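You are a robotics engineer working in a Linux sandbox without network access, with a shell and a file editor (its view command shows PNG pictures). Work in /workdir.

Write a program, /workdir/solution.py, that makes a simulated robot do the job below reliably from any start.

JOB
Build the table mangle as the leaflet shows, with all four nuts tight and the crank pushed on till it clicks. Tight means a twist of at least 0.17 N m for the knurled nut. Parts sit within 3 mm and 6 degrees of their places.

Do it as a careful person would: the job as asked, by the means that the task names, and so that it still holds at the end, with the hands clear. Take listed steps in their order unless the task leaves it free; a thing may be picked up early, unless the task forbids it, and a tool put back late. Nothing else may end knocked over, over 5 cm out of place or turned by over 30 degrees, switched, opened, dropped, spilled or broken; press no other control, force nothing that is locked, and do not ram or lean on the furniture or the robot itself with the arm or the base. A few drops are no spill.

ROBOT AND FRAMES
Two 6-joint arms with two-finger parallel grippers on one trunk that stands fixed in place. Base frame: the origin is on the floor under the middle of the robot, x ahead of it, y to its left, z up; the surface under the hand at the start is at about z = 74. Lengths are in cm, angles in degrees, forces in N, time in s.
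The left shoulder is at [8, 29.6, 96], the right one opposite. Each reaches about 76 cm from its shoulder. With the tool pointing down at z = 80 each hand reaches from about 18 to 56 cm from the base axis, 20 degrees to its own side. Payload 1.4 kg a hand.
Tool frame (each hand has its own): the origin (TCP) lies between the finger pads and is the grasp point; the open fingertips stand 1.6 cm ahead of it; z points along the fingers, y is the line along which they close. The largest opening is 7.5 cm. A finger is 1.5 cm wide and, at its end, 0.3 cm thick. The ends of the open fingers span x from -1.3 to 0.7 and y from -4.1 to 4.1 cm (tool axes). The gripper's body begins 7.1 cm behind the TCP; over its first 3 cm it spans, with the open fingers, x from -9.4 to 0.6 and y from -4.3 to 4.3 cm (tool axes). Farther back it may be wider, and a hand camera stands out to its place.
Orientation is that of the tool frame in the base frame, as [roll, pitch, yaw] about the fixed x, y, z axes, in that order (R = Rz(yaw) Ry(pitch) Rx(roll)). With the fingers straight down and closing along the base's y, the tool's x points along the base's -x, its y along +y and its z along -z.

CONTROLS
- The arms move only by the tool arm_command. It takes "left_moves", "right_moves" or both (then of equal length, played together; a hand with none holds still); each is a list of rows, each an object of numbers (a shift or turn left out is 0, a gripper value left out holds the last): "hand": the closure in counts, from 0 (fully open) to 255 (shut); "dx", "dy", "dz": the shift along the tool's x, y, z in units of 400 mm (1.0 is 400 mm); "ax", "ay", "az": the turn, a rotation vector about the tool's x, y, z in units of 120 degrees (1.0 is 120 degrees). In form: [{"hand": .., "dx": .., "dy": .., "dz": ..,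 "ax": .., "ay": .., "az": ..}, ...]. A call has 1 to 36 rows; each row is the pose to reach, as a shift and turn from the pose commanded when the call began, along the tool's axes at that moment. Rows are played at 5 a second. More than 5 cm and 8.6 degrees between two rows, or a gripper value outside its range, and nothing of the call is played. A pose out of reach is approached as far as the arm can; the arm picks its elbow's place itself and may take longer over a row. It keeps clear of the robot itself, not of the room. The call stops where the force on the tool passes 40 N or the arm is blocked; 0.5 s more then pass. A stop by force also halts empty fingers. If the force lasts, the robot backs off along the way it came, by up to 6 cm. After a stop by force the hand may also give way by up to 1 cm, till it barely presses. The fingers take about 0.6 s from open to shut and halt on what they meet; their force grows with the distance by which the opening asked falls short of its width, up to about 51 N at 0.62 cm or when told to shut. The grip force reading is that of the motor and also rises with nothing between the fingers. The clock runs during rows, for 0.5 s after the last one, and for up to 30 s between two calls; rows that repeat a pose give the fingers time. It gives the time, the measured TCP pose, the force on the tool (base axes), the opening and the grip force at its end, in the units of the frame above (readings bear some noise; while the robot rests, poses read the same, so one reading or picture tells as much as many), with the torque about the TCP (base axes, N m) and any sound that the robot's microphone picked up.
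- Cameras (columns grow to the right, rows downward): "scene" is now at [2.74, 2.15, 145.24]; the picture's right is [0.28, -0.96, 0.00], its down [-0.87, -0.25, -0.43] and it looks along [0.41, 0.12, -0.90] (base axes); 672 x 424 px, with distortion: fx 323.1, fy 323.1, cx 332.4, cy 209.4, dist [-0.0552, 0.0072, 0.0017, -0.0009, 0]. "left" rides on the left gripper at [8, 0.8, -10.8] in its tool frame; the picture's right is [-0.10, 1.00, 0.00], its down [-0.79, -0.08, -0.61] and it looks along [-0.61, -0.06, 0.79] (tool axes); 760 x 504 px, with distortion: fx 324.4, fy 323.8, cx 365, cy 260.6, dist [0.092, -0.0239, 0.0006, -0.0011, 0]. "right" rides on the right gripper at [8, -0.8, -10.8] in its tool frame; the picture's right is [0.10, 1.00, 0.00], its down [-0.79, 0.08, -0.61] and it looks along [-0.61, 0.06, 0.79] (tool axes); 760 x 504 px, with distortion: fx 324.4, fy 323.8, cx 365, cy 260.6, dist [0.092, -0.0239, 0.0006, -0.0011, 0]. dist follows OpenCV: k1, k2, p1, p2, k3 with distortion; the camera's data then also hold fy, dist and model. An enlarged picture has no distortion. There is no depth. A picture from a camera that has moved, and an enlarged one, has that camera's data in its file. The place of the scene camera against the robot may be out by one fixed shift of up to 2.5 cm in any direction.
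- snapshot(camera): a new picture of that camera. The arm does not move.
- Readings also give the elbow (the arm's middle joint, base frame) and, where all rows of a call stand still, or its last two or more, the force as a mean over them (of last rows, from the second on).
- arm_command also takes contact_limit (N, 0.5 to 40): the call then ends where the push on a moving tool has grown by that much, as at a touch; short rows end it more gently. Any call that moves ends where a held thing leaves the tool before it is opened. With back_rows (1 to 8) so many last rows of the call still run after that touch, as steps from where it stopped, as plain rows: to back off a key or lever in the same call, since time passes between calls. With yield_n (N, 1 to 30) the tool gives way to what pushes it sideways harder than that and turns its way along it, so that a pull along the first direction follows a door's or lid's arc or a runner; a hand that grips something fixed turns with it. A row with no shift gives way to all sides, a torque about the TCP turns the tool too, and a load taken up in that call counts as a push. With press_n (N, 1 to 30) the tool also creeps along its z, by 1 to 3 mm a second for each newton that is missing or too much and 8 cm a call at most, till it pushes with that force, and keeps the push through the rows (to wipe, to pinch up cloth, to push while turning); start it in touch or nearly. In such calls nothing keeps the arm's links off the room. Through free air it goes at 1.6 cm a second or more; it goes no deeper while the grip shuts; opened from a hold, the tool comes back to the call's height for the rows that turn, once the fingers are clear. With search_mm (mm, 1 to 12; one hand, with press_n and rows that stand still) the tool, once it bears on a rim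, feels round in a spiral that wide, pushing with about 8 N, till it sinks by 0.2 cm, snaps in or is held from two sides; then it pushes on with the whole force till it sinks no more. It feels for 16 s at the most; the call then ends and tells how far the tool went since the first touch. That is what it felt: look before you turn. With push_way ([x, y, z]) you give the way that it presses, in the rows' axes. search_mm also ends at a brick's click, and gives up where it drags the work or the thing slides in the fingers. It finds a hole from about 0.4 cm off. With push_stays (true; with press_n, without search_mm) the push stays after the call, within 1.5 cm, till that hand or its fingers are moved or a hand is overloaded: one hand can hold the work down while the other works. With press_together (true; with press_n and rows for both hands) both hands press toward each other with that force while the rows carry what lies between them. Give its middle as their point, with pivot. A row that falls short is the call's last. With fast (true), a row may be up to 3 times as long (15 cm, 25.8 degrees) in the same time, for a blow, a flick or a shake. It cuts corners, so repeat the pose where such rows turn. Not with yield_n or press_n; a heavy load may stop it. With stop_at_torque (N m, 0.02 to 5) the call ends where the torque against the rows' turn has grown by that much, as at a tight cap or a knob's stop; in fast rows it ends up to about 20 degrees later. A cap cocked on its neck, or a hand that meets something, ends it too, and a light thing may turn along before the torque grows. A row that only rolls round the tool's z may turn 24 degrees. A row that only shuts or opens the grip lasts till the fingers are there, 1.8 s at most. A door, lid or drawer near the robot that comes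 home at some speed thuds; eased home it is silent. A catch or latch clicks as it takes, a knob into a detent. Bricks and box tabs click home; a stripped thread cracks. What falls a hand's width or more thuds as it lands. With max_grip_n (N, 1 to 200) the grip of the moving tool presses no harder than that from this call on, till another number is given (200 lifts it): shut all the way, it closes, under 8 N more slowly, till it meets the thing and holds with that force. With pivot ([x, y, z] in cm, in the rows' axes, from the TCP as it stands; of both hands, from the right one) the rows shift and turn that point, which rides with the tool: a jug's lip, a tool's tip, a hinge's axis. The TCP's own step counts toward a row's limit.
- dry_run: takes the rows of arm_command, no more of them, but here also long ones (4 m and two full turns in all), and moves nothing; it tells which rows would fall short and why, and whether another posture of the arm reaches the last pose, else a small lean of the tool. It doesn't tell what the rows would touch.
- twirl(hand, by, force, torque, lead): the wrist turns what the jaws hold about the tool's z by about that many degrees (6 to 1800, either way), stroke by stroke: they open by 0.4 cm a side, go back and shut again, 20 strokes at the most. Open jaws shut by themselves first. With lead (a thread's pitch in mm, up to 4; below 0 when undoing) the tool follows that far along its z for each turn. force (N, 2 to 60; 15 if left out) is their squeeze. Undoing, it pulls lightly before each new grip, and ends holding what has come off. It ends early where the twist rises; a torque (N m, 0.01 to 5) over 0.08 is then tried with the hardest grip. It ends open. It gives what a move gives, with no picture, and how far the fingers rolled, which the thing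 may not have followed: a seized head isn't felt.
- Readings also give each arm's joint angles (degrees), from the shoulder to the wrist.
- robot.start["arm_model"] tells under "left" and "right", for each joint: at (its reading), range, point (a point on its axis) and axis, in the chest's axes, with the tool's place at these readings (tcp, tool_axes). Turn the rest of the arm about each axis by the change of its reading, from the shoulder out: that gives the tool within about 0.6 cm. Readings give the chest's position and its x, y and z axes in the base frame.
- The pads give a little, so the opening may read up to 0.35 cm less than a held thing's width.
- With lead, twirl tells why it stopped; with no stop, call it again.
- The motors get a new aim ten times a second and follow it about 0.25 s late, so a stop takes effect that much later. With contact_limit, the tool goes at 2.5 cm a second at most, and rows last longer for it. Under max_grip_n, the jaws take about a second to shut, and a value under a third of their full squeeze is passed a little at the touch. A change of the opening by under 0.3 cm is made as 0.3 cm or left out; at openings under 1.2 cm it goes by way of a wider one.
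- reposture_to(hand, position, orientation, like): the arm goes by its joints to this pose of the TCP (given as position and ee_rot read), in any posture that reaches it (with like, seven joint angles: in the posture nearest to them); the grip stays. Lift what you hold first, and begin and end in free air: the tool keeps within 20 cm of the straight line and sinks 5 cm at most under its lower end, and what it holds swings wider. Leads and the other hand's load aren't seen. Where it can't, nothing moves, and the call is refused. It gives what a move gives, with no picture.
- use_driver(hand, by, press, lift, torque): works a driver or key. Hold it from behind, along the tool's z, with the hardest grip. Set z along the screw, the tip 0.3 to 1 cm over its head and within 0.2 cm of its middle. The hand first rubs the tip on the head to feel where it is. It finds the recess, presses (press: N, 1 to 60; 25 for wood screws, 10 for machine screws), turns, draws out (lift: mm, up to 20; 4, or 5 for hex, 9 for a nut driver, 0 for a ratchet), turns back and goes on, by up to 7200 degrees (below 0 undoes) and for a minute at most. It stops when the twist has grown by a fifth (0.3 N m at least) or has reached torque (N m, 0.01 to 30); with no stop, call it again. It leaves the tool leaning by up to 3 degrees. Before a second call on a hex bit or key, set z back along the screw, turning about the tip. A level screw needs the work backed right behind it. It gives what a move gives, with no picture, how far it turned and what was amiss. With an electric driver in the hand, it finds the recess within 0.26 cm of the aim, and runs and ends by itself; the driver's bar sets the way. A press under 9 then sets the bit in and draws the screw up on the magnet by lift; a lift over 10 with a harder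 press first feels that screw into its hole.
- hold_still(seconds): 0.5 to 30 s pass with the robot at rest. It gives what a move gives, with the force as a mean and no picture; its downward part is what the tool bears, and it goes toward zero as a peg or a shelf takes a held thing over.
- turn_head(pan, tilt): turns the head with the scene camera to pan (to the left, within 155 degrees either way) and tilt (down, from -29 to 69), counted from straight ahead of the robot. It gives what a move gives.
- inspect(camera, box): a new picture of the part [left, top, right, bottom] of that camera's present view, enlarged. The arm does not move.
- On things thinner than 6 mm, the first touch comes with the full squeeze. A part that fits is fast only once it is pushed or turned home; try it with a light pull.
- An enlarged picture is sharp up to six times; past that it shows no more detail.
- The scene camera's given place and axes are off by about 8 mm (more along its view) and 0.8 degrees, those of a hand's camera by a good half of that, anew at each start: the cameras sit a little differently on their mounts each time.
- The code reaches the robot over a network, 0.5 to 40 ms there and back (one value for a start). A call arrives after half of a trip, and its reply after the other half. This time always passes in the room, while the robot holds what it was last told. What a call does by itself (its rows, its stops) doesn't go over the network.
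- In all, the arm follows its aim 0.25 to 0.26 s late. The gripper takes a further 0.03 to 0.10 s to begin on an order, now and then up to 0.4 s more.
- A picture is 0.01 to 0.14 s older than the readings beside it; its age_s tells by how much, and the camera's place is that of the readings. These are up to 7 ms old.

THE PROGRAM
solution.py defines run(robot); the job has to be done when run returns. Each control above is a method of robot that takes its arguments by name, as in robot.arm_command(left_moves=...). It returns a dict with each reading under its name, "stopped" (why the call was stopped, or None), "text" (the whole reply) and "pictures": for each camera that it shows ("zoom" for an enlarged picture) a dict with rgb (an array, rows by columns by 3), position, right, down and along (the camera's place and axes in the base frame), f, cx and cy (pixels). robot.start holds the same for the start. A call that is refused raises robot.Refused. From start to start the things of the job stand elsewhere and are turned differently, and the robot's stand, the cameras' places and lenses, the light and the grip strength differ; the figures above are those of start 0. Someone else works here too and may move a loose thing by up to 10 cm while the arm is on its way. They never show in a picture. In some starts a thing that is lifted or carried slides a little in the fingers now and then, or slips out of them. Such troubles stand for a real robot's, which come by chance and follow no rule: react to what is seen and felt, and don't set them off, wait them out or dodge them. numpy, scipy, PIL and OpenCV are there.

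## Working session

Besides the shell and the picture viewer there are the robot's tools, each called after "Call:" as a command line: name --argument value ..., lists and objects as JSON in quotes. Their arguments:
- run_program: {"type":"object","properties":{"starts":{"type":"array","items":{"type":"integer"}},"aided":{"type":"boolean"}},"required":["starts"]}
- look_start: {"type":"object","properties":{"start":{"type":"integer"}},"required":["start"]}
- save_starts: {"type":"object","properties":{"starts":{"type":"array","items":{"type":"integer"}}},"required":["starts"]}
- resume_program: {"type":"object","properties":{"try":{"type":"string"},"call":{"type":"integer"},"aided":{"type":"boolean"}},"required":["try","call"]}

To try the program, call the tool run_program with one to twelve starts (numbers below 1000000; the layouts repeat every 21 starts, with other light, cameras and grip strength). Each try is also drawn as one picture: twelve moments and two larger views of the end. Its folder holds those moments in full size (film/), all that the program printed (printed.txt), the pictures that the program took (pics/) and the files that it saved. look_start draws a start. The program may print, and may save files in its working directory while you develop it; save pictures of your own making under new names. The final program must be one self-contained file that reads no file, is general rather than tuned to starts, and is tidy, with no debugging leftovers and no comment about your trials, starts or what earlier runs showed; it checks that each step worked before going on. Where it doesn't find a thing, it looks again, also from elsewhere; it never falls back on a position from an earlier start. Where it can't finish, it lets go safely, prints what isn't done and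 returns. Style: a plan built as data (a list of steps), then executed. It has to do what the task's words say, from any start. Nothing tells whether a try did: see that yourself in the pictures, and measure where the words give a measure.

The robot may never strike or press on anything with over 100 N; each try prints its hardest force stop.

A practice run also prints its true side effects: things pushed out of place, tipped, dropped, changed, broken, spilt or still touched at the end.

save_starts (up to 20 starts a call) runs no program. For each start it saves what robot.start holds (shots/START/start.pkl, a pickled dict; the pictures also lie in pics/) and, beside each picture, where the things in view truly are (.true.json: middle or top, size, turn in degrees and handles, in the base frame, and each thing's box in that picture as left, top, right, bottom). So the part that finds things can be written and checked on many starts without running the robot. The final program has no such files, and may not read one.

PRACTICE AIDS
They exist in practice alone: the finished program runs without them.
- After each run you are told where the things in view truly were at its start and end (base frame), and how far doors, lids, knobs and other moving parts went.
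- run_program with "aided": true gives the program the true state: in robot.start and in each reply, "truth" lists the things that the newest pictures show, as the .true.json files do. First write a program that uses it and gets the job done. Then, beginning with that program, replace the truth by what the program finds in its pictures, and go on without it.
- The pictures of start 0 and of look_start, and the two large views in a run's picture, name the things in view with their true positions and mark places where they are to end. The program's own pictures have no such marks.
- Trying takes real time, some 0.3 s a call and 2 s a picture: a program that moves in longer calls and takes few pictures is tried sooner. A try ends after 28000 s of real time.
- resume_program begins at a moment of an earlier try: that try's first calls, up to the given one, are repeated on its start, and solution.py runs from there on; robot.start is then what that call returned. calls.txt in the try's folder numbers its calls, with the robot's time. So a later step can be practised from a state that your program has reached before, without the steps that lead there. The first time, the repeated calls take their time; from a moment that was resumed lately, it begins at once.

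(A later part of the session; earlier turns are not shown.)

```bash
cd /workdir; cat dev/look.py dev/find.py
```

```text
from find import *

# ---------------------------------------------------------------- looking round

SCENE_TILES = [[x, y, x + 240, y + 151] for y in (0, 136, 273) for x in (0, 216, 432)]
LANDMARKS = (FRAME, BOARD, RAIL, PEG_BOARD, TOP_ROLLER, DRIVE_ROLLER)
LARGE = (RAIL, DRIVE_ROLLER, TOP_ROLLER, BOARD, PEG_BOARD, PAN, CRANK)
UNKNOWN_TABLE = Shape([box(16, 100, -70, 110, TABLE, TABLE + STUD_TOP + 1)])


class Lookout(Stock):
    """The robot's cameras and the arms that carry them."""

    def __init__(self, robot):
        super().__init__()
        self.robot, self.rng = robot, np.random.default_rng(1)
        self.left, self.right = self.arms = Arm(robot, 'left'), Arm(robot, 'right')
        self.left.other, self.right.other = self.right, self.left
        self.scene = self.scene_tint = self.last_place = None
        self.scene_fix, self.frame_in_scene, self.sightings = np.eye(4), np.eye(4), []

    def relief(self, *without):
        if not self.things:
            return Relief([(UNKNOWN_TABLE, np.eye(4))])
        out = list(without) + [arm.held for arm in self.arms]
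        return Relief([(t.shape, t.T) for t in self.things if t not in out])

    def carry(self, T):
        super().carry(T)
        self.scene_fix = T @ self.scene_fix
        self.sightings = [(arm, q, T @ seen, root) for arm, q, seen, root in self.sightings]

    def park(self, arm, swing=115):
        swing *= SIDES[arm.side]
        T = tool(swing, 8, 0, foot(arm.side) + apply(turn_z(swing), (21, 0, 5)))
        if gap(arm.T, T)[0] > 3:
            arm.travel(T, self.relief())

    def go(self, arm, T, opening=None, relief=None):
        """Takes an arm to a pose, with the other one out of its way."""
        other = arm.other
        if np.linalg.norm(other.balls()[:, None] - np.linspace(foot(arm.side), T[:3, 3], 6), axis=2).min() < 28:
            self.park(other, 45)
        arm.travel(T, relief or self.relief(), opening)

    def scene_view(self, points=None, spare=2., shade=3.):
        """The whole scene in a sharp picture, or the part of it that shows some points.

        What lies less than shade from the arms counts as hidden."""
        if points is None:
            self.scene = self.robot.snapshot(camera='scene')['pictures']['scene']
            view = stitch(self.scene, [self.robot.inspect(camera='scene', box=b)['pictures']['zoom'] for b in SCENE_TILES])
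        else:
            area = picture_box(self.scene, apply(inv(self.scene_fix @ View(self.scene).T), points), spare)
            view = View(self.robot.inspect(camera='scene', box=area)['pictures']['zoom'])
        view.T, view.cover = self.scene_fix @ view.T, [(ROBOT_BODY, np.eye(4), 0.5)] + self.left.bulk(shade) + self.right.bulk(shade)
        return view

    def scan(self, view, point, tint, *without, detail=22.):
        """Makes a view of the table near a point ready for a search for unknown things."""
        steps = np.arange(-1, 1, 0.02) * 0.6 * view.size[0] / view.f * np.linalg.norm(view.T[:3, 3] - point)
        region = np.array([(point[0] + a, point[1] + b, TABLE) for a in steps for b in steps])
        scan = Scan(view.shrunk(detail * np.linalg.norm(view.T[:3, 3] - point) / view.f), region, tint)
        self.screen(scan, *without)
        return scan

    def map_table(self):
        """Finds the table and the large things on it with the scene camera."""
        for arm in self.arms:
            self.park(arm)
        ahead = heading(self.robot.start['pictures']['scene']['along'])
        for pan in (ahead, 20., 45., -5.):
            self.robot.turn_head(pan=float(pan), tilt=58.)
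            view = self.scene_view()
            view.cover, self.things = [], []
            scan = Scan(view, TABLE_MIDDLE)
            self.outline, self.scene_tint = scan.table(), scan.white[1:]
            for kind in (FRAME, LEAFLET, BOARD, PEG_BOARD, RAIL):
                self.find_large(scan, kind, 1.5)
            if self.of_kind(FRAME):
                break
        else:
            self.things = []
            raise Trouble('the frame is not to be seen')
        for _ in range(2):
            T = true_level(view, self.things) @ inv(view.T)
            self.carry(T)
            view.T = T @ view.T
        self.things, scan = [], Scan(view, TABLE_MIDDLE)
        for kind in (FRAME, LEAFLET):
            self.find_large(scan, kind)
        shown = scan.table()
        scan.keep_to(shown)
        self.outline = cv2.boxPoints(cv2.minAreaRect(shown)).astype(float)
        for kind in LARGE:
            self.find_large(scan, kind)
        trace('map', *[t.kind.name for t in self.things], view=view, items=[(t.shape, t.T) for t in self.things])  #DEV
        if not self.of_kind(FRAME):
            self.things = []
            raise Trouble('the frame is not to be seen')

    def take_in(self, scan, enlarge, farthest):
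        """Adds the missing things that a scan shows, and notes the bare table in it."""
        for kind in self.missing(LARGE):
            self.find_large(scan, kind, 0.3)
        self.find_small(scan, enlarge)
        low, high = scan.view.project(self.grid), scan.view.project(self.grid + (0, 0, 2))
        self.seen |= (scan.view.inside(low, 8) & scan.view.inside(high, 8) & ~lookup(scan.hidden, low) &
                      (np.linalg.norm(self.grid - scan.eye, axis=-1) < farthest))
        trace('missing', *[k.name for k in self.missing()], view=scan.view, items=[(t.shape, t.T) for t in self.things])  #DEV

    def survey(self):
        """Checks the map against the scene camera and looks for what is missing."""
        for arm in self.arms:
            self.park(arm)
        view = self.scene_view()
        scan = Scan(view, TABLE_MIDDLE, self.scene_tint)
        self.screen(scan)
        scan.keep_to(self.outline)
        self.take_in(scan, lambda point: self.scan(self.scene_view(point[None]), point, self.scene_tint), 150)

    def refind_frame(self):
        """Looks for the frame afresh with the scene camera."""
        for arm in self.arms:
            self.park(arm)
        scan = Scan(self.scene_view(), TABLE_MIDDLE, self.scene_tint)
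        spots = table_grid(0.7, self.frame.T[:2, 3] - 13, self.frame.T[:2, 3] + 13).reshape(-1, 3)
        found = scan.best(FRAME, spots, 0.5, 8)
        if found and found[0].score > 0.25:
            self.set_frame(on_table(level(FRAME.nearest(found[0].T, self.frame.T))))

    def take_stock(self, kinds):
        """Looks for the missing things of some kinds."""
        for search in (self.survey, lambda: self.sweep(kinds, self.last_place)):
            if self.missing(kinds):
                search()

    def viewpoints(self, arm, points, near, far, margin=3., n=4000):
        """Reachable tool poses from which the camera sees most of some points, with their joint angles."""
        u, middle = self.rng.uniform, points.mean(0)
        outward = heading(middle - foot(arm.side))
        R = (spin(2, np.radians(outward + u(-115, 115, n))) @ spin(1, np.radians(u(-42, 25, n))) @
             spin(0, np.radians(u(-25, 25, n))) @ TOOL_DOWN[:3, :3])
        aim = apply(arm.mount, unit(np.c_[u(-0.3, 0.3, n), u(-0.3, 0.5, n), np.ones(n)]) * u(near, far, (n, 1)))
        T = np.tile(np.eye(4), (n, 1, 1))
        T[:, :3, :3], T[:, :3, 3] = R, middle - (R @ aim[..., None])[..., 0]
        q, room = arm.joints(T)
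        T, q = T[room > 5], q[room > 5]
        ok = arm.free(q, self.relief(), FULL_OPENING, margin, shy=False)
        T, q = T[ok][:300], q[ok][:300]
        camera = View(arm.camera, arm.mount)
        uv = camera.pixels(apply(inv(T @ arm.mount), points))
        seen = camera.inside(uv, 15) & (lookup(camera.mask(hand(FULL_OPENING)[0], np.eye(4)), uv) == 0)
        eyes = np.repeat((T @ arm.mount)[:, :3, 3], len(points), 0)
        for shape, U in [(ROBOT_BODY, np.eye(4))] + [(t.shape, t.T) for t in self.things if not t.kind.small]:
            if shape.distance(apply(inv(U), points)).mean() > 0.3:
                X = apply(inv(U), np.tile(points, (len(T), 1)))
                seen &= ~shape.blocks(X, apply(inv(U), eyes), 0.2).reshape(seen.shape)
        share = seen.mean(1)
        ok = (share > 0.85 * share.max(initial=0)) & (share > 0.2)
        return T[ok], q[ok]

    def visit(self, points, near, far, arms=None):
        """Brings a hand's camera to where it looks down on some points. Returns the arm, or None."""
        middle = points.mean(0)
        for arm in arms or sorted(self.arms, key=lambda a: np.linalg.norm(middle - foot(a.side)) - 8 * (a is self.left)):
            for stretch in (1, 1.6):
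                T, q = self.viewpoints(arm, points, near, far * stretch) if arm.held is None else ([], [])
                if len(T):
                    rays = (T @ arm.mount)[:, :3, 3] - middle
                    cost = (np.abs(unit(rays)[:, 2] - 0.82) * 200 + np.linalg.norm(rays, axis=1) * 2 +
                            np.abs(q - arm.q)[:, 3:].max(1) / 4)
                    self.go(arm, T[np.argmin(cost)], FULL_OPENING)
                    return arm
        return None

    def sweep(self, kinds, near=None, looks=10):
        """Looks with the hands' cameras at the unseen parts of the table till some kinds are all found."""
        reach = np.min([np.linalg.norm((self.grid - foot(side))[..., :2], axis=-1) for side in SIDES], 0)
        open_ = (inset(self.outline, self.grid) > -3) & (reach < 70) & (self.relief().under(self.grid, 0.6) < TABLE + 1.3 + 3 * self.dropped)
        for _ in range(looks):
            wanted = self.missing(kinds)
            unseen = open_ & ~self.seen
            if not wanted or not unseen.any():
                break
            likely = [near] if near is not None else [t.centre for t in self.things if t.kind.small == wanted[0].small]
            distance = np.linalg.norm(self.grid[:, :, None, :2] - np.array(likely + [foot('left')])[:, :2], axis=-1)
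            weight = unseen * (0.02 + np.exp(-distance[..., :max(1, len(likely))].min(-1) / (8 if wanted[0].small else 25)))
            weight = cv2.GaussianBlur(weight, (0, 0), 3 if wanted[0].small else 6) * unseen
            middle = self.grid.reshape(-1, 3)[np.argmax(weight)]
            patch = unseen & (np.linalg.norm(self.grid - middle, axis=-1) < 10)
            points = self.grid[patch][::max(1, patch.sum() // 25)] + (0, 0, 1)
            open_ &= np.linalg.norm(self.grid - middle, axis=-1) > 5
            arm = self.visit(points, 22, 30)
            if arm:
                view = arm.look(points, 5 if wanted[0].small else 14)
                self.take_in(self.scan(view, middle, arm.tint, detail=13),
                             lambda point: self.scan(arm.look(point[None], 3.5), point, arm.tint), 50)

    def sight(self, arm, thing, spread):
        """Finds a landmark although the camera may point some degrees wrong, and learns the arm's errors from it."""
        view = arm.look(apply(thing.T, thing.shape.corners), 1 + spread / 2)
        eye = shift(*view.T[:3, 3])
        grid = np.arange(-spread, spread + 0.1, 1.5)
        starts = [eye @ pose(rot(view.T[:3, :3] @ np.radians([a, b, 0]))) @ inv(eye) @ thing.T for a in grid for b in grid]
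        score, T, information = best_fit([view], thing.shape, starts, stiffness(2, 3), 0.45, self.cover(thing))
        trace('sight', arm.side, thing.kind.name, score, gap(T, thing.T), view=view, items=[(thing.shape, T)])  #DEV
        if score < 0.42:
            return False
        A = adjoint(inv(view.tool) @ T)
        doubt = A @ (np.linalg.inv(information) + np.linalg.inv(stiffness(0.12, 0.25))) @ A.T
        root = np.linalg.cholesky(np.linalg.inv(doubt + np.linalg.inv(stiffness(0.08, 0.2)))).T
        self.sightings.append((arm, view.q, thing.T @ inv(T) @ view.tool, root))
        if arm.tint is None:
            arm.tint = Scan(view, table_grid(0.5).reshape(-1, 3)).white[1:]
        self.carry(fit_errors(self.arms, self.sightings))
        return True

    def calibrate(self, arm, count):
        """Looks at landmarks from poses spread over the arm's reach."""
        marks = [t for t in self.of_kind(*LANDMARKS) if np.linalg.norm((t.centre - foot(arm.side))[:2]) < 62 or t is self.frame]
        for _ in range(count + 4):
            known = [s[1] for s in self.sightings if s[0] is arm]
            if len(known) >= count:
                break
            options = []
            for thing in [self.frame] if len(known) < 2 else self.rng.permutation(marks)[:3]:
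                skin = apply(thing.T, thing.kind.skin[::len(thing.kind.skin) // 20])
                T, q = self.viewpoints(arm, skin, 20, 34 if known and thing is not self.frame else 55, 3. if known else 7.)
                apart = np.linalg.norm((q[:, None] - np.array(known + [arm.q])) * (2, 1, 1, 1, 1.5, 0.7), axis=2).min(1)
                options += [(a - np.abs(p - arm.q).max() / 5, U, thing) for a, U, p in zip(apart, T, q)]
            if options:
                _, T, thing = max(options, key=lambda o: o[0])
                self.go(arm, T, FULL_OPENING)
                self.sight(arm, thing, 3 if len(known) > 1 else 9)
        if sum(s[0] is arm for s in self.sightings) < count / 2:
            raise Trouble(f'the {arm.side} camera does not find the things that the scene camera shows')
from see import *

# ---------------------------------------------------------------- what is where

TABLE_MIDDLE = table_grid(1, (30, -20), (62, 65)).reshape(-1, 3)
ON_CRADLE = 0.9
FRAME_SIDES = Shape(FRAME.shape.solids[1:], spacing=5.)


class Stock:
    """The things that have been found, and the table that they lie on."""

    def __init__(self):
        self.things, self.outline, self.dropped = [], None, False
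        self.grid = table_grid(1.)
        self.seen = np.zeros(self.grid.shape[:2], bool)

    def of_kind(self, *kinds):
        return [t for t in self.things if t.kind in kinds]

    def missing(self, kinds=PARTS):
        return [kind for kind in kinds if len(self.of_kind(kind)) < kind.count]

    @property
    def frame(self):
        return self.of_kind(FRAME)[0]

    def set_frame(self, T):
        self.frame.T = T
        for thing in self.things:
            if thing.place is not None:
                thing.T = T @ thing.place

    def carry(self, T):
        """Moves the whole map."""
        for thing in self.things:
            thing.T = T @ thing.T
        self.outline = apply(T, section(self.outline, 2, TABLE))[:, :2]

    def in_frame(self, thing):
        """Whether a loose thing has come to lie in or on the frame."""
        return (np.abs(apply(inv(self.frame.T), thing.centre)[:2]) < (15, 7.5)).all() or thing.centre[2] > TABLE + 5

    def cover(self, thing):
        """The things that may hide parts of a thing."""
        return [(t.shape, t.T, 0.05) for t in self.things
                if t is not thing and np.linalg.norm(t.centre - thing.centre) < t.shape.radius + thing.shape.radius + 12]

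    def ground(self, points):
        """Points set down on the table, or on the flat things that lie there."""
        out = np.array(points, float)
        out[..., 2] = TABLE
        for thing in self.of_kind(PEG_BOARD, BOARD, CRADLE, FRAME):
            if thing.place is None:
                corners = thing.shape.solids[0].corners
                over = (np.abs(apply(inv(thing.T), out)[..., :2]) < corners.max(0)[:2]).all(-1)
                out[..., 2] = np.where(over, np.maximum(out[..., 2], thing.T[2, 3] + corners[:, 2].max()), out[..., 2])
        return out

    def screen(self, scan, *without):
        """Hides the known things in a scan, but for the flat ones that others may lie on."""
        for thing in self.things:
            flat = thing.kind in (BOARD, PEG_BOARD) and thing.place is None or thing.kind is PAN and self.dropped
            if thing not in without and not flat:
                shape = FRAME_SIDES if thing.kind is FRAME and self.dropped else thing.shape
                scan.hide(shape, thing.T, 0.25 * scan.scale(thing.centre))

    def find_large(self, scan, kind, height=0.1):
        """Adds the missing things of one kind that a scan shows."""
        step = 1.4 if kind is LEAFLET else 0.7
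        spots = table_grid(step).reshape(-1, 3)
        spots = spots[(inset(self.outline, spots) > -3) & (self.ground(spots)[:, 2] < TABLE + 1.3)]
        uv = scan.view.project(spots + (0, 0, 1 if kind is FRAME else kind.shape.centre[2]))
        reach = 3 * scan.scale(scan.view.on_plane(scan.view.size / 2, TABLE)) if kind in (CRANK, RAIL) else 3
        painted = cv2.morphologyEx((scan.paint(kind.paint) & ~scan.hidden).astype(np.uint8), cv2.MORPH_OPEN, disc(2.5))
        spots = spots[(lookup(cv2.dilate(painted, np.ones((int(2 * reach),) * 2)), uv) > 0) & scan.view.inside(uv, -100)]
        if kind in (DRIVE_ROLLER, TOP_ROLLER):
            spots = spots + (0, 0, ON_CRADLE)
        found = scan.best(kind, spots, 0.7 * step, 7 + kind.count, height=height) if len(spots) else []
        trace('large', kind.name, *[t.score for t in found[:4]])  #DEV
        for thing in found:
            apart = all(np.linalg.norm(thing.centre - t.centre) > 4 for t in self.things if t.kind is not CRADLE)
            if kind in self.missing([kind]) and thing.score > 0.3 and apart:
                self.things.append(thing)
                if kind not in (BOARD, PEG_BOARD):
                    scan.hide(thing.shape, thing.T, 0.25 * scan.scale(thing.centre))
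                if kind is TOP_ROLLER and self.of_kind(DRIVE_ROLLER) and self.missing([CRADLE]):
                    middle = (thing.T[:3, 3] + self.of_kind(DRIVE_ROLLER)[0].T[:3, 3]) / 2
                    self.things.append(Thing(CRADLE, on_table([middle[0], middle[1], heading(thing.T[:, 0])])))
                    scan.hide(CRADLE.shape, self.things[-1].T, 0.8 * scan.scale(middle))

    def sunk(self, thing):
        """How deep a thing reaches into the table or the flat things on it."""
        points = apply(thing.T, thing.shape.points[::7])
        flats = [t for t in self.of_kind(PEG_BOARD, BOARD) if t.place is None]
        return max([TABLE - points[:, 2].min()] + [-t.shape.distance(apply(inv(t.T), points)).min() for t in flats])

    def identify(self, scan, paint, point, spread, count=3):
        """The small part of some paint that fits best near a point: lying level, or else tipped on an edge."""
        steps = np.arange(-spread, spread + 0.01, 0.2)
        spots = self.ground(point + np.array([(a, b, 0) for a in steps for b in steps]))
        around = section(circle(1.8 + spread / 2), 2, 0)
        uphill = (self.ground(point + around)[:, 2] - TABLE) @ around
        found = []
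        for kind in [kind for kind in PARTS if kind.small and kind.paint == paint]:
            for height in np.unique(spots[:, 2].round(1)):
                found += [(t.score, t) for t in scan.best(kind, spots[spots[:, 2].round(1) == height], 0.2, count, height=0.01, tilt=0.3)]
            if np.linalg.norm(uphill) > 0.5 and kind is not SPRING and max(found, default=(0,), key=lambda f: f[0])[0] < 0.72:
                for angle in (14, 30):
                    tip = pose(rot(unit(np.cross(uphill, (0, 0, 1))) * math.radians(angle)))
                    found += [(t.score - 0.06, t) for t in scan.best(kind, spots * (1, 1, 0) + (0, 0, TABLE), 0.2, count, tip, 0.1, 10)]
        return max(found, key=lambda f: f[0] - 0.15 * (self.sunk(f[1]) > 0.35), default=(0, None))[1]

    def find_small(self, scan, enlarge=None):
        """Adds the missing small parts that a scan shows; enlarge gives a closer scan of a place."""
        found = []
        for paint in sorted({kind.paint for kind in self.missing() if kind.small}):
            for point in scan.blobs(paint):
                thing = self.identify(scan, paint, point, 1.)
                if thing and thing.score > 0.15 and enlarge:
                    thing = self.identify(enlarge(thing.centre), paint, thing.centre, 0.6, 3)
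                found += [thing] if thing else []
        found.sort(key=lambda t: -t.score)
        trace('small', *['%s %.2f' % (t.kind.name[:3], t.score) for t in found])  #DEV
        for thing in found:
            apart = all(np.linalg.norm(thing.centre - t.centre) > 1.7 for t in self.things if t.kind.small)
            if self.missing([thing.kind]) and thing.score > 0.3 and apart:
                self.things.append(thing)
```

```bash
cd /workdir; cat dev/geo.py
```

```text
import copy
import math
import cv2
import numpy as np
from scipy.linalg import block_diag
from scipy.spatial.transform import Rotation

# ---------------------------------------------------------------- poses

def unit(v):
    v = np.asarray(v, float)
    return v / np.maximum(np.linalg.norm(v, axis=-1, keepdims=True), 1e-12)


def rot(v):
    return cv2.Rodrigues(np.array(v, float))[0]


def rvec(R):
    return Rotation.from_matrix(R[..., :3, :3]).as_rotvec()


def pose(R=None, p=(0, 0, 0)):
    T = np.eye(4)
    if R is not None:
        T[:3, :3] = R[:3, :3]
    T[:3, 3] = p
    return T


def shift(x=0., y=0., z=0.):
    return pose(None, (x, y, z))


def turn_x(deg):
    return pose(rot([math.radians(deg), 0, 0]))


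def turn_y(deg):
    return pose(rot([0, math.radians(deg), 0]))


def turn_z(deg):
    return pose(rot([0, 0, math.radians(deg)]))


def inv(T):
    out = np.array(T, float)
    out[..., :3, :3] = np.swapaxes(T[..., :3, :3], -1, -2)
    out[..., :3, 3:] = -out[..., :3, :3] @ T[..., :3, 3:]
    return out


def apply(T, X):
    """Points carried by a pose, or by each of a stack of poses."""
    X = np.asarray(X, float)
    return X @ np.swapaxes(T[..., :3, :3], -1, -2) + (T[..., None, :3, 3] if X.ndim > 1 else T[..., :3, 3])


def twist(v):
    """Pose from a shift (cm) and a rotation vector (rad)."""
    return pose(rot(v[3:6]), v[:3])


def untwist(T):
    return np.concatenate([T[..., :3, 3], rvec(T)], -1)


def adjoint(T):
    """Carries a small twist from the frame T into the frame that T is given in."""
    R = T[:3, :3]
    return np.block([[R, np.cross(T[:3, 3], R.T).T], [np.zeros((3, 3)), R]])


def stiffness(shifts, turns, frame=None):
    """Information of a pose known to within these spreads (cm, degrees) along the axes of a frame set in it."""
    W = np.diag(np.r_[np.broadcast_to(shifts, 3), np.radians(np.broadcast_to(turns, 3))] ** -2.)
    A = np.eye(6) if frame is None else adjoint(inv(frame))
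    return A.T @ W @ A


def between(A, B, step, degrees=360.):
    """Evenly spaced poses from A (left out) to B."""
    distance, angle = gap(A, B)
    n = max(1, math.ceil(max(distance / step, angle / degrees)))
    turn, way = rvec(inv(A) @ B), B[:3, 3] - A[:3, 3]
    return np.array([pose(A[:3, :3] @ rot(turn * k / n), A[:3, 3] + way * k / n) for k in range(1, n + 1)])


def gap(A, B):
    """Distance (cm) and angle (degrees) between two poses."""
    cosine = (np.sum(A[:3, :3] * B[:3, :3]) - 1) / 2
    return float(np.linalg.norm(A[:3, 3] - B[:3, 3])), math.degrees(math.acos(min(1., max(-1., cosine))))


def heading(v):
    return math.degrees(math.atan2(v[1], v[0]))


def wrap(deg):
    return (deg + 180) % 360 - 180


# ---------------------------------------------------------------- shapes

class Solid:
    """Convex body spanned between two polygons with the same number of corners."""

    def __init__(self, a, b, tag='', drawn=True):
        a, b = np.asarray(a, float), np.asarray(b, float)
        n = len(a)
        self.tag, self.drawn, self.corners = tag, drawn, np.vstack([a, b])
        a1, b1 = np.roll(a, -1, 0), np.roll(b, -1, 0)
        normals = unit(np.vstack([np.cross(b1 - a, b - a1), np.cross(a, a1).sum(0), np.cross(b, b1).sum(0)]))
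        points = np.vstack([(a + a1 + b + b1) / 4, a.mean(0), b.mean(0)])
        normals *= np.sign(((points - self.corners.mean(0)) * normals).sum(1))[:, None]
        self.planes = np.c_[normals, -(self.corners @ normals.T).max(0)]
        k = np.arange(n)
        self.edges = np.vstack([np.c_[k, (k + 1) % n, k, k * 0 + n],
                                np.c_[k + n, (k + 1) % n + n, k, k * 0 + n + 1],
                                np.c_[k, k + n, k, (k - 1) % n]])

    def moved(self, T):
        a, b = np.split(apply(T, self.corners), 2)
        return Solid(a, b, self.tag, self.drawn)


def section(outline, axis, at):
    return np.insert(np.asarray(outline, float), axis, at, axis=1)


def prism(outline, axis, lo, hi, tag='', drawn=True):
    return Solid(section(outline, axis, lo), section(outline, axis, hi), tag, drawn)


def rectangle(u0, u1, v0, v1):
    return np.array([(u0, v0), (u1, v0), (u1, v1), (u0, v1)], float)


def box(x0, x1, y0, y1, z0, z1, tag='', drawn=True):
    return prism(rectangle(x0, x1, y0, y1), 2, z0, z1, tag, drawn)


def circle(r, centre=(0, 0), n=32):
    a = np.arange(n) * 2 * np.pi / n
    return np.c_[np.cos(a), np.sin(a)] * r + centre


def rounded(hu, hv, r):
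    a = np.radians([q * 90 + k * 15 for q in range(4) for k in range(7)])
    signs = np.repeat([(1, 1), (-1, 1), (-1, -1), (1, -1)], 7, axis=0)
    return signs * (hu - r, hv - r) + np.c_[np.cos(a), np.sin(a)] * r


def cone(axis, centre, r0, r1, lo, hi, tag='', n=32):
    return Solid(section(circle(r0, centre, n), axis, lo), section(circle(r1, centre, n), axis, hi), tag)


def tube(a, b, r):
    across = np.linalg.svd([b - a])[2][1:]
    return Solid(a + circle(r, n=8) @ across, b + circle(r, n=8) @ across, drawn=False)


def rod(axis, centre, r, lo, hi, tag='', bevel=(0, 0), n=32):
    """Cylinder along an axis as a list of solids, with chamfers at its ends."""
    s = np.sign(hi - lo)
    a, b = lo + s * bevel[0], hi - s * bevel[1]
    out = [cone(axis, centre, r, r, a, b, tag, n)]
    if bevel[0]:
        out.append(cone(axis, centre, r - bevel[0], r, lo, a, tag, n))
    if bevel[1]:
        out.append(cone(axis, centre, r, r - bevel[1], b, hi, tag, n))
    return out


def ring(outline, axis, at):
    points = section(outline, axis, at)
    return np.vstack([points, points[:1]])


class Shape:
    """Union of solids with sample points on its edges; wires are extra lines such as the rims of holes.

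    doubt tells how far the edges that show in a picture may lie from these."""

    def __init__(self, solids, wires=(), spacing=0.25, layout=None, doubt=0.08):
        self.solids, self.doubt = solids, doubt
        self.planes = np.vstack([s.planes for s in solids])
        self.first = np.cumsum([0] + [len(s.planes) for s in solids[:-1]])
        self.corners = np.vstack([s.corners for s in solids])
        self.centres = np.array([s.corners.mean(0) for s in solids])
        self.radii = np.array([np.linalg.norm(s.corners - c, axis=1).max() for s, c in zip(solids, self.centres)])
        self.lo, self.hi = self.corners.min(0), self.corners.max(0)
        self.centre = (self.lo + self.hi) / 2
        self.radius = np.linalg.norm(self.corners - self.centre, axis=1).max()
        segments = [np.hstack([s.corners[s.edges[:, 0]], s.corners[s.edges[:, 1]],
                               s.planes[s.edges[:, 2], :3], s.planes[s.edges[:, 3], :3]]) for s in solids if s.drawn]
        segments += [np.hstack([w[:-1], w[1:], np.zeros((len(w) - 1, 6))]) for w in wires]
        tags = [s.tag for s in solids if s.drawn] + ['wire'] * len(wires)
        tags = np.repeat(tags, [len(s) for s in segments])
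        segments = np.vstack(segments) if segments else np.zeros((0, 12))
        a, b, n1, n2 = np.split(segments, 4, axis=1)
        if layout is None:
            length = np.linalg.norm(b - a, axis=1)
            marks = np.arange(spacing / 2, length.sum(), spacing)
            index = np.searchsorted(np.cumsum(length), marks)
            long = np.nonzero(length > 1.5 * spacing)[0]
            counts = np.round(length[long] / spacing).astype(int)
            short = length[index] <= 1.5 * spacing
            along = np.r_[1 - (np.cumsum(length)[index] - marks)[short] / length[index[short]],
                          np.concatenate([(np.arange(c) + 0.5) / c for c in counts] + [[]])]
            index = np.r_[index[short], np.repeat(long, counts)]
            keep = self._exposed(a[index] + along[:, None] * (b - a)[index], unit(b - a)[index], n1[index], n2[index])
            layout = index[keep], along[keep]
        self.layout = index, along = layout
        self.points = a[index] + along[:, None] * (b - a)[index]
        self.tangents, self.n1, self.n2, self.tags = unit(b - a)[index], n1[index], n2[index], tags[index]
        self.wire = ~self.n1.any(1)
        self.smooth = (self.n1 * self.n2).sum(1) > 0.93

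    def _exposed(self, points, tangents, n1, n2):
        """Edge samples that are neither buried nor on a flat seam between two solids."""
        keep = np.ones(len(points), bool)
        smooth = (n1 * n2).sum(1) > 0.93
        keep[smooth] = self.distance(points[smooth] + 0.004 * n1[smooth]) > 0
        sharp = np.nonzero(n1.any(1) & ~smooth)[0]
        u, v = n1[sharp], np.cross(tangents[sharp], n1[sharp])
        filled = sum(self.distance(points[sharp] + 0.02 * (math.cos(a) * u + math.sin(a) * v)) < 0
                     for a in (np.arange(24) + 0.5) * np.pi / 12)
        keep[sharp] = (np.abs(filled - 12) > 1) & (filled < 23)
        return keep

    def distance(self, X):
        """Lower bound of the distance from points to the shape, negative inside."""
        if not len(X):
            return np.zeros(0)
        return np.maximum.reduceat(X @ self.planes[:, :3].T + self.planes[:, 3], self.first, axis=1).min(1)

    def blocks(self, X, eye, grow=-0.015):
        """Which of the points are hidden from the eye by this shape."""
        hidden = np.zeros(len(X), bool)
        ray = eye - X
        reach = (ray * ray).sum(1)
        for solid, centre, radius in zip(self.solids, self.centres, self.radii):
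            t = np.clip(((centre - X) * ray).sum(1) / reach, 0, 1)
            near = np.nonzero((np.linalg.norm(X + t[:, None] * ray - centre, axis=1) < radius + abs(grow)) & ~hidden)[0]
            if len(near):
                d = X[near] @ solid.planes[:, :3].T + solid.planes[:, 3] - grow
                rate = ray[near] @ solid.planes[:, :3].T
                rate[rate == 0] = 1e-12
                t = -d / rate
                hidden[near] = np.where(rate < 0, t, 0).max(1).clip(0) < np.where(rate > 0, t, 1).min(1).clip(None, 1)
        return hidden

    def outline(self, eye):
        """Indices of the edge samples in sight of the eye, and which of them lie on a silhouette."""
        view = eye - self.points
        f1, f2 = (view * self.n1).sum(1) > 0, (view * self.n2).sum(1) > 0
        index = np.nonzero(self.wire | (f1 != f2) | (f1 & f2 & ~self.smooth))[0]
        index = index[~self.blocks(self.points[index], eye)]
        return index, (f1 != f2)[index]


# ---------------------------------------------------------------- pictures

class View:
    """A picture without lens distortion and the pose of its camera."""

    def __init__(self, picture, T=None):
        self.rgb = np.ascontiguousarray(picture['rgb'])
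        self.f, self.c = float(picture['f']), np.array([picture['cx'], picture['cy']], float)
        self.size = np.array(self.rgb.shape[1::-1])
        self.valid = np.ones(self.rgb.shape[:2], np.uint8)
        if picture.get('dist') is not None:
            K = np.array([[self.f, 0, self.c[0]], [0, picture.get('fy', self.f), self.c[1]], [0, 0, 1]])
            straight = np.array([[self.f, 0, self.c[0]], [0, self.f, self.c[1]], [0, 0, 1]])
            maps = cv2.initUndistortRectifyMap(K, np.array(picture['dist'], float), None, straight,
                                               tuple(map(int, self.size)), cv2.CV_32FC1)
            self.rgb = cv2.remap(self.rgb, *maps, cv2.INTER_LINEAR, borderMode=cv2.BORDER_REPLICATE)
            self.valid = cv2.remap(self.valid, *maps, cv2.INTER_NEAREST)
        axes = np.array([picture['right'], picture['down'], picture['along']], float).T
        self.T = pose(Rotation.from_matrix(axes).as_matrix(), picture['position']) if T is None else T
        self.glare = cv2.blur(self.rgb, (5, 5))[..., :2].min(2) > 248
        self.cover, self.tool, self._smoothed = [], None, {}

    def shrunk(self, factor):
        """The same view with fewer pixels."""
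        if factor > 0.9:
            return self
        size = tuple(int(n) for n in self.size * factor)
        ratio, out = np.array(size) / self.size, copy.copy(self)
        out.rgb, out.valid, glare = (cv2.resize(a, size, interpolation=cv2.INTER_AREA)
                                     for a in (self.rgb, self.valid, self.glare.astype(np.uint8)))
        out.f, out.c, out.size = self.f * ratio.mean(), (self.c + 0.5) * ratio - 0.5, np.array(size)
        out.glare, out._smoothed = glare > 0, {}
        return out

    def pixels(self, Y):
        """Pixels of points given in the camera's frame."""
        return Y[..., :2] / np.maximum(Y[..., 2:], 0.3) * self.f + self.c

    def project(self, X):
        return self.pixels(apply(inv(self.T), X))

    def inside(self, uv, border=2):
        ok = ((uv >= border) & (uv < self.size - 1 - border)).all(-1)
        ij = np.clip(uv, 0, self.size - 1).astype(int)
        return ok & (self.valid[ij[..., 1], ij[..., 0]] > 0)

    def on_plane(self, uv, z):
        """Where the rays of pixels meet the level plane at height z."""
        uv = np.asarray(uv, float)
        ray = np.concatenate([(uv - self.c) / self.f, np.ones(uv.shape[:-1] + (1,))], -1) @ self.T[:3, :3].T
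        return self.T[:3, 3] + ray * ((z - self.T[2, 3]) / np.minimum(ray[..., 2:], -1e-3))

    def tones(self, blur):
        """Log brightness and two log colour ratios, smoothed."""
        if blur not in self._smoothed:
            log = np.log(cv2.GaussianBlur(self.rgb.astype(np.float32), (0, 0), blur) + 14)
            mix = np.array([[0.35, 0.45, 0.2], [1.1, -1.1, 0], [0.45, 0.45, -0.9]], np.float32)
            self._smoothed[blur] = log @ mix.T
        return self._smoothed[blur]

    def mask(self, shape, T):
        """Silhouette of a shape at the pose T."""
        out = np.zeros(self.rgb.shape[:2], np.uint8)
        M = inv(self.T) @ T
        for solid in shape.solids:
            Y = apply(M, solid.corners)
            if Y[:, 2].max() > 0.5:
                cv2.fillConvexPoly(out, cv2.convexHull(np.round(self.pixels(Y) * 8).astype(np.int32)), 1, shift=3)
        return out


def sample(image, uv):
    uv = uv.astype(np.float32)
    return cv2.remap(image, uv[..., 0], uv[..., 1], cv2.INTER_LINEAR, borderMode=cv2.BORDER_REPLICATE)


def in_sight(view, shape, T, cover=(), most=500):
    """The edge samples of a shape that show in a view, and which of them lie on a silhouette."""
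    M = inv(view.T) @ T
    index, contour = shape.outline(inv(M)[:3, 3])
    Y = apply(M, shape.points[index])
    uv = view.pixels(Y)
    step = view.pixels(Y + 0.05 * shape.tangents[index] @ M[:3, :3].T) - uv
    k = np.nonzero((Y[:, 2] > 2) & view.inside(uv) & (np.linalg.norm(step, axis=1) * Y[:, 2] > 0.01 * view.f))[0]
    k = k[::1 + len(k) // (4 * most)]
    for other, U, grow in list(cover) + [c for c in view.cover if c[0] is not shape]:
        k = k[~other.blocks(apply(inv(U) @ T, shape.points[index[k]]), apply(inv(U), view.T[:3, 3]), grow)]
    if len(k) > most:
        k = k[np.linspace(0, len(k) - 1, most).astype(int)]
    return index[k], contour[k]


class Trace:
    """The edges of a shape that are in sight in one view, each with the image edges found across it."""

    def __init__(self, view, shape, T, reach, shown=None):
        M = inv(view.T) @ T
        index, self.contour = shown or in_sight(view, shape, T)
        self.view, self.reach, self.doubt, self.points, self.n = view, reach, shape.doubt, shape.points[index], len(index)
        Y = apply(M, self.points)
        self.uv = view.pixels(Y)
        if not self.n:
            return
        along = unit(view.pixels(Y + 0.05 * shape.tangents[index] @ M[:3, :3].T) - self.uv)
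        self.normal = along[:, ::-1] * (1, -1)
        self.scale = view.f / np.median(Y[:, 2])
        pitch = max(1., reach * self.scale / 24)
        half = max(3, int(reach * self.scale / pitch) + 2)
        offsets = np.arange(-half, half + 1) * pitch
        grid = self.uv[:, None] + offsets[None, :, None] * self.normal[:, None]
        image = view.tones(0.9 if pitch < 1.6 else 1.8 if pitch < 3.2 else 3.5)
        profile = sum(sample(image, grid + s * 2.2 * pitch * along[:, None]) for s in (-1, 0, 1)) / 3
        slope = np.linalg.norm(profile[:, 2:] - profile[:, :-2], axis=2)
        a, b, c = slope[:, :-2], slope[:, 1:-1], slope[:, 2:]
        peak = np.where((b > a) & (b >= c), b, 0)
        best = np.argsort(-peak, axis=1)[:, :5]
        fraction = 0.5 * (a - c) / np.minimum(a - 2 * b + c, -1e-6)
        self.found = offsets[2:-2][best] + pitch * np.take_along_axis(fraction, best, 1).clip(-0.5, 0.5)
        strength = np.take_along_axis(peak, best, 1)
        self.strength = strength ** 2 / (strength ** 2 + 0.12 ** 2)

    def offsets(self, M):
        """How far each sample lies across its edge when the shape is at M in the camera's frame."""
        Y = apply(M, self.points)
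        return ((self.view.pixels(Y) - self.uv) * self.normal).sum(1), Y

    def match(self, offsets, sigma):
        """Soft assignment: residual (pixels) and weight of each sample."""
        residual = self.found - offsets[:, None]
        w = self.strength * np.exp(-0.5 * (residual / sigma) ** 2)
        total = w.sum(1)
        return (w * residual).sum(1) / (total + 1e-9), total / (total + 0.12)

    def jacobian(self, M, Y):
        """Change of the offsets with a small motion of the shape in its own frame."""
        g = np.c_[self.normal, -(self.normal * Y[:, :2]).sum(1) / Y[:, 2]] * (self.view.f / Y[:, 2:]) @ M[:3, :3]
        return np.c_[g, np.cross(self.points, g)]

    def equations(self, T, width):
        """Normal equations for a small motion of the shape in its own frame, from the edges within a share of the reach."""
        M, sigma = inv(self.view.T) @ T, max(1., width * self.reach * self.scale)
        offsets, Y = self.offsets(M)
        residual, weight = self.match(offsets, sigma)
        weight, J = weight * min(1., 40 / self.n) / (sigma ** 2 + (self.doubt * self.scale) ** 2), self.jacobian(M, Y)
        return J.T @ (J * weight[:, None]), J.T @ (weight * residual)

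    def support(self, T, tolerance):
        """For each sample, how well an image edge bears it out (0 to 1)."""
        residual = self.found - self.offsets(inv(self.view.T) @ T)[0][:, None]
        return (self.strength * np.exp(-0.5 * (residual / max(1., tolerance * self.scale)) ** 2)).max(1)


WIDTHS = (0.6, 0.45, 0.35, 0.25, 0.2)


def fit_pose(views, shape, T, reaches, prior, cover=(), most=500):
    """Slides the shape's edges onto the image edges. prior is (pose, 6x6 information in the shape's frame)."""
    anchor, hold = prior
    for count, reach in enumerate(reaches):
        if count % 2 == 0:
            shown = [in_sight(view, shape, T, cover, most) for view in views]
        traces = [Trace(view, shape, T, reach, s) for view, s in zip(views, shown) if len(s[0]) > 5]
        for width in WIDTHS:
            information, pull = hold, hold @ untwist(inv(T) @ anchor)
            for H, g in (trace.equations(T, width) for trace in traces):
                information, pull = information + H, pull + g
            T = T @ twist(np.linalg.solve(information, pull))
    return T, information


def edge_score(views, shape, T, tolerance, cover=(), most=500):
    """Mean support of the shape's visible edges, silhouettes counting double."""
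    total, count = 0., 1e-9
    for view in views:
        t = Trace(view, shape, T, 2.5 * tolerance, in_sight(view, shape, T, cover, most))
        if t.n:
            weights = 0.5 + 0.5 * t.contour
            total, count = total + weights @ t.support(T, tolerance), count + weights.sum()
    return total / count


class Bundle:
    """Bodies that are fitted to several views together. Each hangs on another one by a soft tie; body 0 stands still."""

    def __init__(self):
        self.ties, self.places, self.cameras, self.shapes, self.sights = [(0, np.eye(4), np.eye(6))], [np.eye(4)], [], [], []

    def add(self, base, anchor, hold, shape=None, cover=(), views=None):
        """Adds a body that is expected at some pose in its base. Returns its number."""
        self.ties.append((base, anchor, hold))
        self.places.append(anchor)
        if shape:
            self.shapes.append((len(self.places) - 1, shape, cover, views))
        return len(self.places) - 1

    def carry(self, view, body):
        """Lets the camera of a view ride on a body."""
        self.cameras.append((view, body, inv(self.pose(body)) @ view.T))

    def pose(self, k):
        return self.pose(self.ties[k][0]) @ self.places[k] if k else np.eye(4)

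    def motion(self, k):
        """How a body moves, in its own frame, with small changes of all the places."""
        own = np.eye(6, 6 * len(self.places), 6 * k)
        return own + adjoint(inv(self.places[k])) @ self.motion(self.ties[k][0]) if k else 0 * own

    def arrange(self, places):
        self.places = list(places)
        for view, body, mount in self.cameras:
            view.T = self.pose(body) @ mount

    def strains(self):
        """For each tie, the way back to its anchor and its pull."""
        ways = [untwist(inv(place) @ anchor) for place, (_, anchor, _) in zip(self.places, self.ties)]
        return np.concatenate(ways), np.concatenate([hold @ way for way, (_, _, hold) in zip(ways, self.ties)])

    def watch(self, most):
        """Works out which edges are in sight."""
        self.sights = [(body, shape, view, carrier, in_sight(view, shape, self.pose(body), cover, most))
                       for body, shape, cover, views in self.shapes for view, carrier, _ in self.cameras if views is None or view in views]

    def traces(self, reach, sights=None):
        return [(body, carrier, Trace(view, shape, self.pose(body), reach, shown))
                for body, shape, view, carrier, shown in (self.sights if sights is None else sights) if len(shown[0]) > 5]

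    def fit(self, reaches):
        for reach in reaches:
            traces = self.traces(reach)
            for width in WIDTHS:
                information, pull = block_diag(*(hold for _, _, hold in self.ties)), self.strains()[1]
                for body, carrier, trace in traces:
                    T = self.pose(body)
                    H, g = trace.equations(T, width)
                    J = self.motion(body) - adjoint(inv(T) @ self.pose(carrier)) @ self.motion(carrier)
                    information, pull = information + J.T @ H @ J, pull + J.T @ g
                steps = np.linalg.solve(information, pull).reshape(-1, 6)
                self.arrange(place @ twist(step) for place, step in zip(self.places, steps))

    def share(self, tolerance, sights):
        """The mean support of the edges in some of the sights."""
        support = [t.support(self.pose(body), tolerance) for body, _, t in self.traces(2.5 * tolerance, sights)]
        return np.concatenate(support).mean() if support else 0.

    def merit(self, tolerance):
        """The support of all edges in sight, less the strain of the ties."""
        support = sum(t.support(self.pose(body), tolerance).sum() * min(1., 40 / t.n) for body, _, t in self.traces(2.5 * tolerance))
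        return support - np.dot(*self.strains()) / 2
```

```bash
cd /workdir; cat L; cat dev/h1.py dev/t10.py dev/e11.py dev/e13.py; for s in 22 23 26 27 28 31 38 40; do echo "== $s"; grep -E 'STEP|TROUBLE|FAILED|END' runs/044_start$s/log.txt | cut -c1-90 | grep -v '^.*STEP' | awk '{$1="";$2="";print}' | sed 's/c[0-9]*//' | sort | uniq -c | sort -rn | head -8; done
```

```text
#!/bin/bash
# L run-pattern from to [exclude-regex]
cd /workdir; d=$(ls -d runs/$1|tail -1); awk -v a=${2:-0} -v b=${3:-99999} '{n=substr($1,2)+0; if ($1 ~ /^c[0-9]+$/) on=(n>=a&&n<=b); if(on) print}' $d/log.txt | grep -v -e ' large ' -e ' sight ' | grep -E -v "${4:-XXXX}" | sed 's/-0\.00/0/g; s/0\.00/0/g; s/ 0\./ ./g; s/-0\./-./g; s/\[0\./[./g; s/wooden bearing/wood/; s/brass bearing/brass/; s/knurled nut/nut/; s/sag .*//' | cut -c1-${W:-170}
from devtools import *
import glob,sys
def dv(run,n):
    d='/workdir/runs/'+run;m=pickle.load(open(d+'/dbg/%03d.pkl'%n,'rb'))
    js=[(f,json.load(open(f))) for f in sorted(glob.glob(d+'/pics/*_zoom.json'))]
    ref=cv2.imread(d+'/dbg/%03d.jpg'%n).astype(float)
    c=[(np.abs(cv2.imread(f[:-4]+'png')-ref).mean(),f,j) for f,j in js if abs(j['f']-m['f'])<.6 and abs(j['cx']-m['c'][0])<.6 and abs(j['cy']-m['c'][1])<.6]
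    _,f,j=min(c,key=lambda x:x[0]);v=View(dict(j,rgb=cv2.imread(f[:-4]+'png')[...,::-1]),m['T'])
    v.tool,v.items,v.width,v.file=m['tool'],m['items'],m['width'],f
    if v.tool is not None: v.cover=[(hand(v.width)[0],v.tool,.12)]
    return v
if __name__=='__main__':
  out=[]
  for run,n in [('037_start33',170),('037_start30',56),('037_start37',28),('037_start33',172),('037_start33',190),('037_start30',52)]:
    v=dv(run,n);tool_=next(t for t in (pickle.load(open('/workdir/runs/%s/dbg/%03d.pkl'%(run,k),'rb'))['tool'] for k in range(n,0,-1)) if t is not None)
    S=[box(-10, -7.3, -1.5, 1.5, -11.5, -8.6),box(-2, 7, -0.9, 0.9, -12.6, -11.2),box(6.8, 9.2, -1.8, 1.8, -12, -9.6),cone(2, (-4.4, 0), 2.8, 2.8, -14, -8.6, n=12)]
    if len(sys.argv)>1: S=eval(sys.argv[1])
    c=v.project(apply(tool_,(3,0,-11)));k=3
    M=np.array([[k,0,250-k*c[0]],[0,k,250-k*c[1]]]);img=cv2.warpAffine((255*(v.rgb/255.)**.6).astype(np.uint8),M,(500,500),flags=cv2.INTER_CUBIC)
    for s in S:
        uv=(v.project(apply(tool_,s.corners))-c)*k+250
        for e in s.edges: cv2.line(img,tuple(int(a) for a in uv[e[0]]),tuple(int(a) for a in uv[e[1]]),(0,255,0),1,cv2.LINE_AA)
    out.append(img[...,::-1])
  cv2.imwrite('../pics/m.png',np.vstack([np.hstack(out[:3]),np.hstack(out[3:])]))
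import builtins
builtins.UNITS=UNITS
builtins.trace=lambda *a,view=None,items=():print(*[round(x,2) if isinstance(x,float) else x for x in a]) if os.environ.get('V') else None
builtins.traceback=traceback
from h1 import *
class R: start={}
shop=load_state('043_start32/state_0.pkl',R)
for a in shop.arms: a.reply={a.side+'_width':7.5}
pan=shop.of_kind(PAN)[0];pan.T=shop.frame.T@shift(0,21*np.sign(shop.frame.T[0,1]),0)
print([(t.kind.name[:5],t.centre[:2].round()) for t in shop.things if t.centre[0]>45])
for i in range(7):
    c=shop.taking_cost(pan,pan.T,shop.relief(pan));d=shop.detours(pan,shop.relief(pan))
    print(level(pan.T),c,d[45,45])
    if np.isfinite(c): break
    ops=[]
    for rank,s in enumerate(shop.nudge_ways(pan)):
        cost,arm,T=shop.hook_for(pan,s)
        if arm: ops.append((cost+.2*rank,s))
        if len(ops)==4: break
    print([(round(c,1),s[:2].round()) for c,s in ops]);pan.T=shift(*min(ops,key=lambda o:o[0])[1])@pan.T
from devtools import *
@guarded
def run(robot):
    shop=Fitter(robot);DEV['shop']=shop
    shop.prepare();save_state(shop,'map')
    do_steps(shop,robot,range(len(PLAN)),9)
    shop.clear_hands()
    if robot.truth: truth(robot,'')
from devtools import *
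@guarded
def run(robot):
    shop=load_state('041_start33/state_4.pkl',robot)
    do_steps(shop,robot,[21,22],4)
== 22
     15   no knurled nut is to be seen
      3   no grip is to be had on the rank
      1   the right arm was stopped: stopped in row 10 (right hand): the held thing lef
      1   the left arm does not get where it is sent
      1   the knurled nut lies otherwise than it seemed
      1   the knurled nut does not sit in its plae
      1   the drip pan has been moved
      1   real=5878
== 23
      6   no grip is to be had on the drip pan
      3   the drive roller is no longer where it was
      2   no drive roller is to be seen
      1   the left arm was stopped: stopped in row 30 (left hand): the arm was bloked;
      1   the fingers met something on their way round the drive roller
      1   the drive roller is out of reah
      1   the drip pan does not sit in its plae
      1   real=1916
== 26
      4   no free way for the left arm
      2   the knurled nut lies otherwise than it seemed
      1   the rank is not to be made out
      1   the nut is not to be made out on its stud
      1   the left arm was stopped: stopped in row 8 (left hand): the held thing left
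      1   the left arm was stopped: stopped in row 4 (left hand): the held thing left
      1   the knurled nut is out of reah
      1   real=4574
== 27
      8   no free way for the right arm
      1   real=1067
      1   no grip is to be had on the wooden bearing
      1   3 no free way for the right arm
== 28
     22   the knurled nut is no longer where it was
      7   no grip is to be had on the knurled nut
      4   no hand gets to where it has to press
      2   the knurled nut is out of reah
      2   the knurled nut does not sit in its plae
      2   no knurled nut is to be seen
      2   no free way for the left arm
      1   the wooden bearing is no longer where it was
== 31
      9   the brass bearing is out of reah
      3   no free way for the left arm
      1   the top rail is no longer where it was
      1   the end of the top roller is not to be made out
      1   real=4450
      1   no hand gets to where it has to press
      1   7 the brass bearing is out of reah
== 38
     15   no grip is to be had on the rank
      2   the rank is out of reach
      2   the nut is not to be made out on its stud
      2   the drip pan does not sit in its plae
      2   no free way for the left arm
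      1   the rank is no longer where it was
      1   the knurled nut is no longer where it was
      1   the drive roller is no longer where it was
== 40
      6   the spring has been moved
      5   no free way for the left arm
      1   the wooden bearing lies otherwise than it seemed
      1   the spring is out of reah
      1   the spring is no longer where it was
      1   the left arm was stopped: stopped in row 5 (left hand): the held thing left
      1   the left arm does not get where it is sent
      1   the drip pan lies badly in the fingers
```

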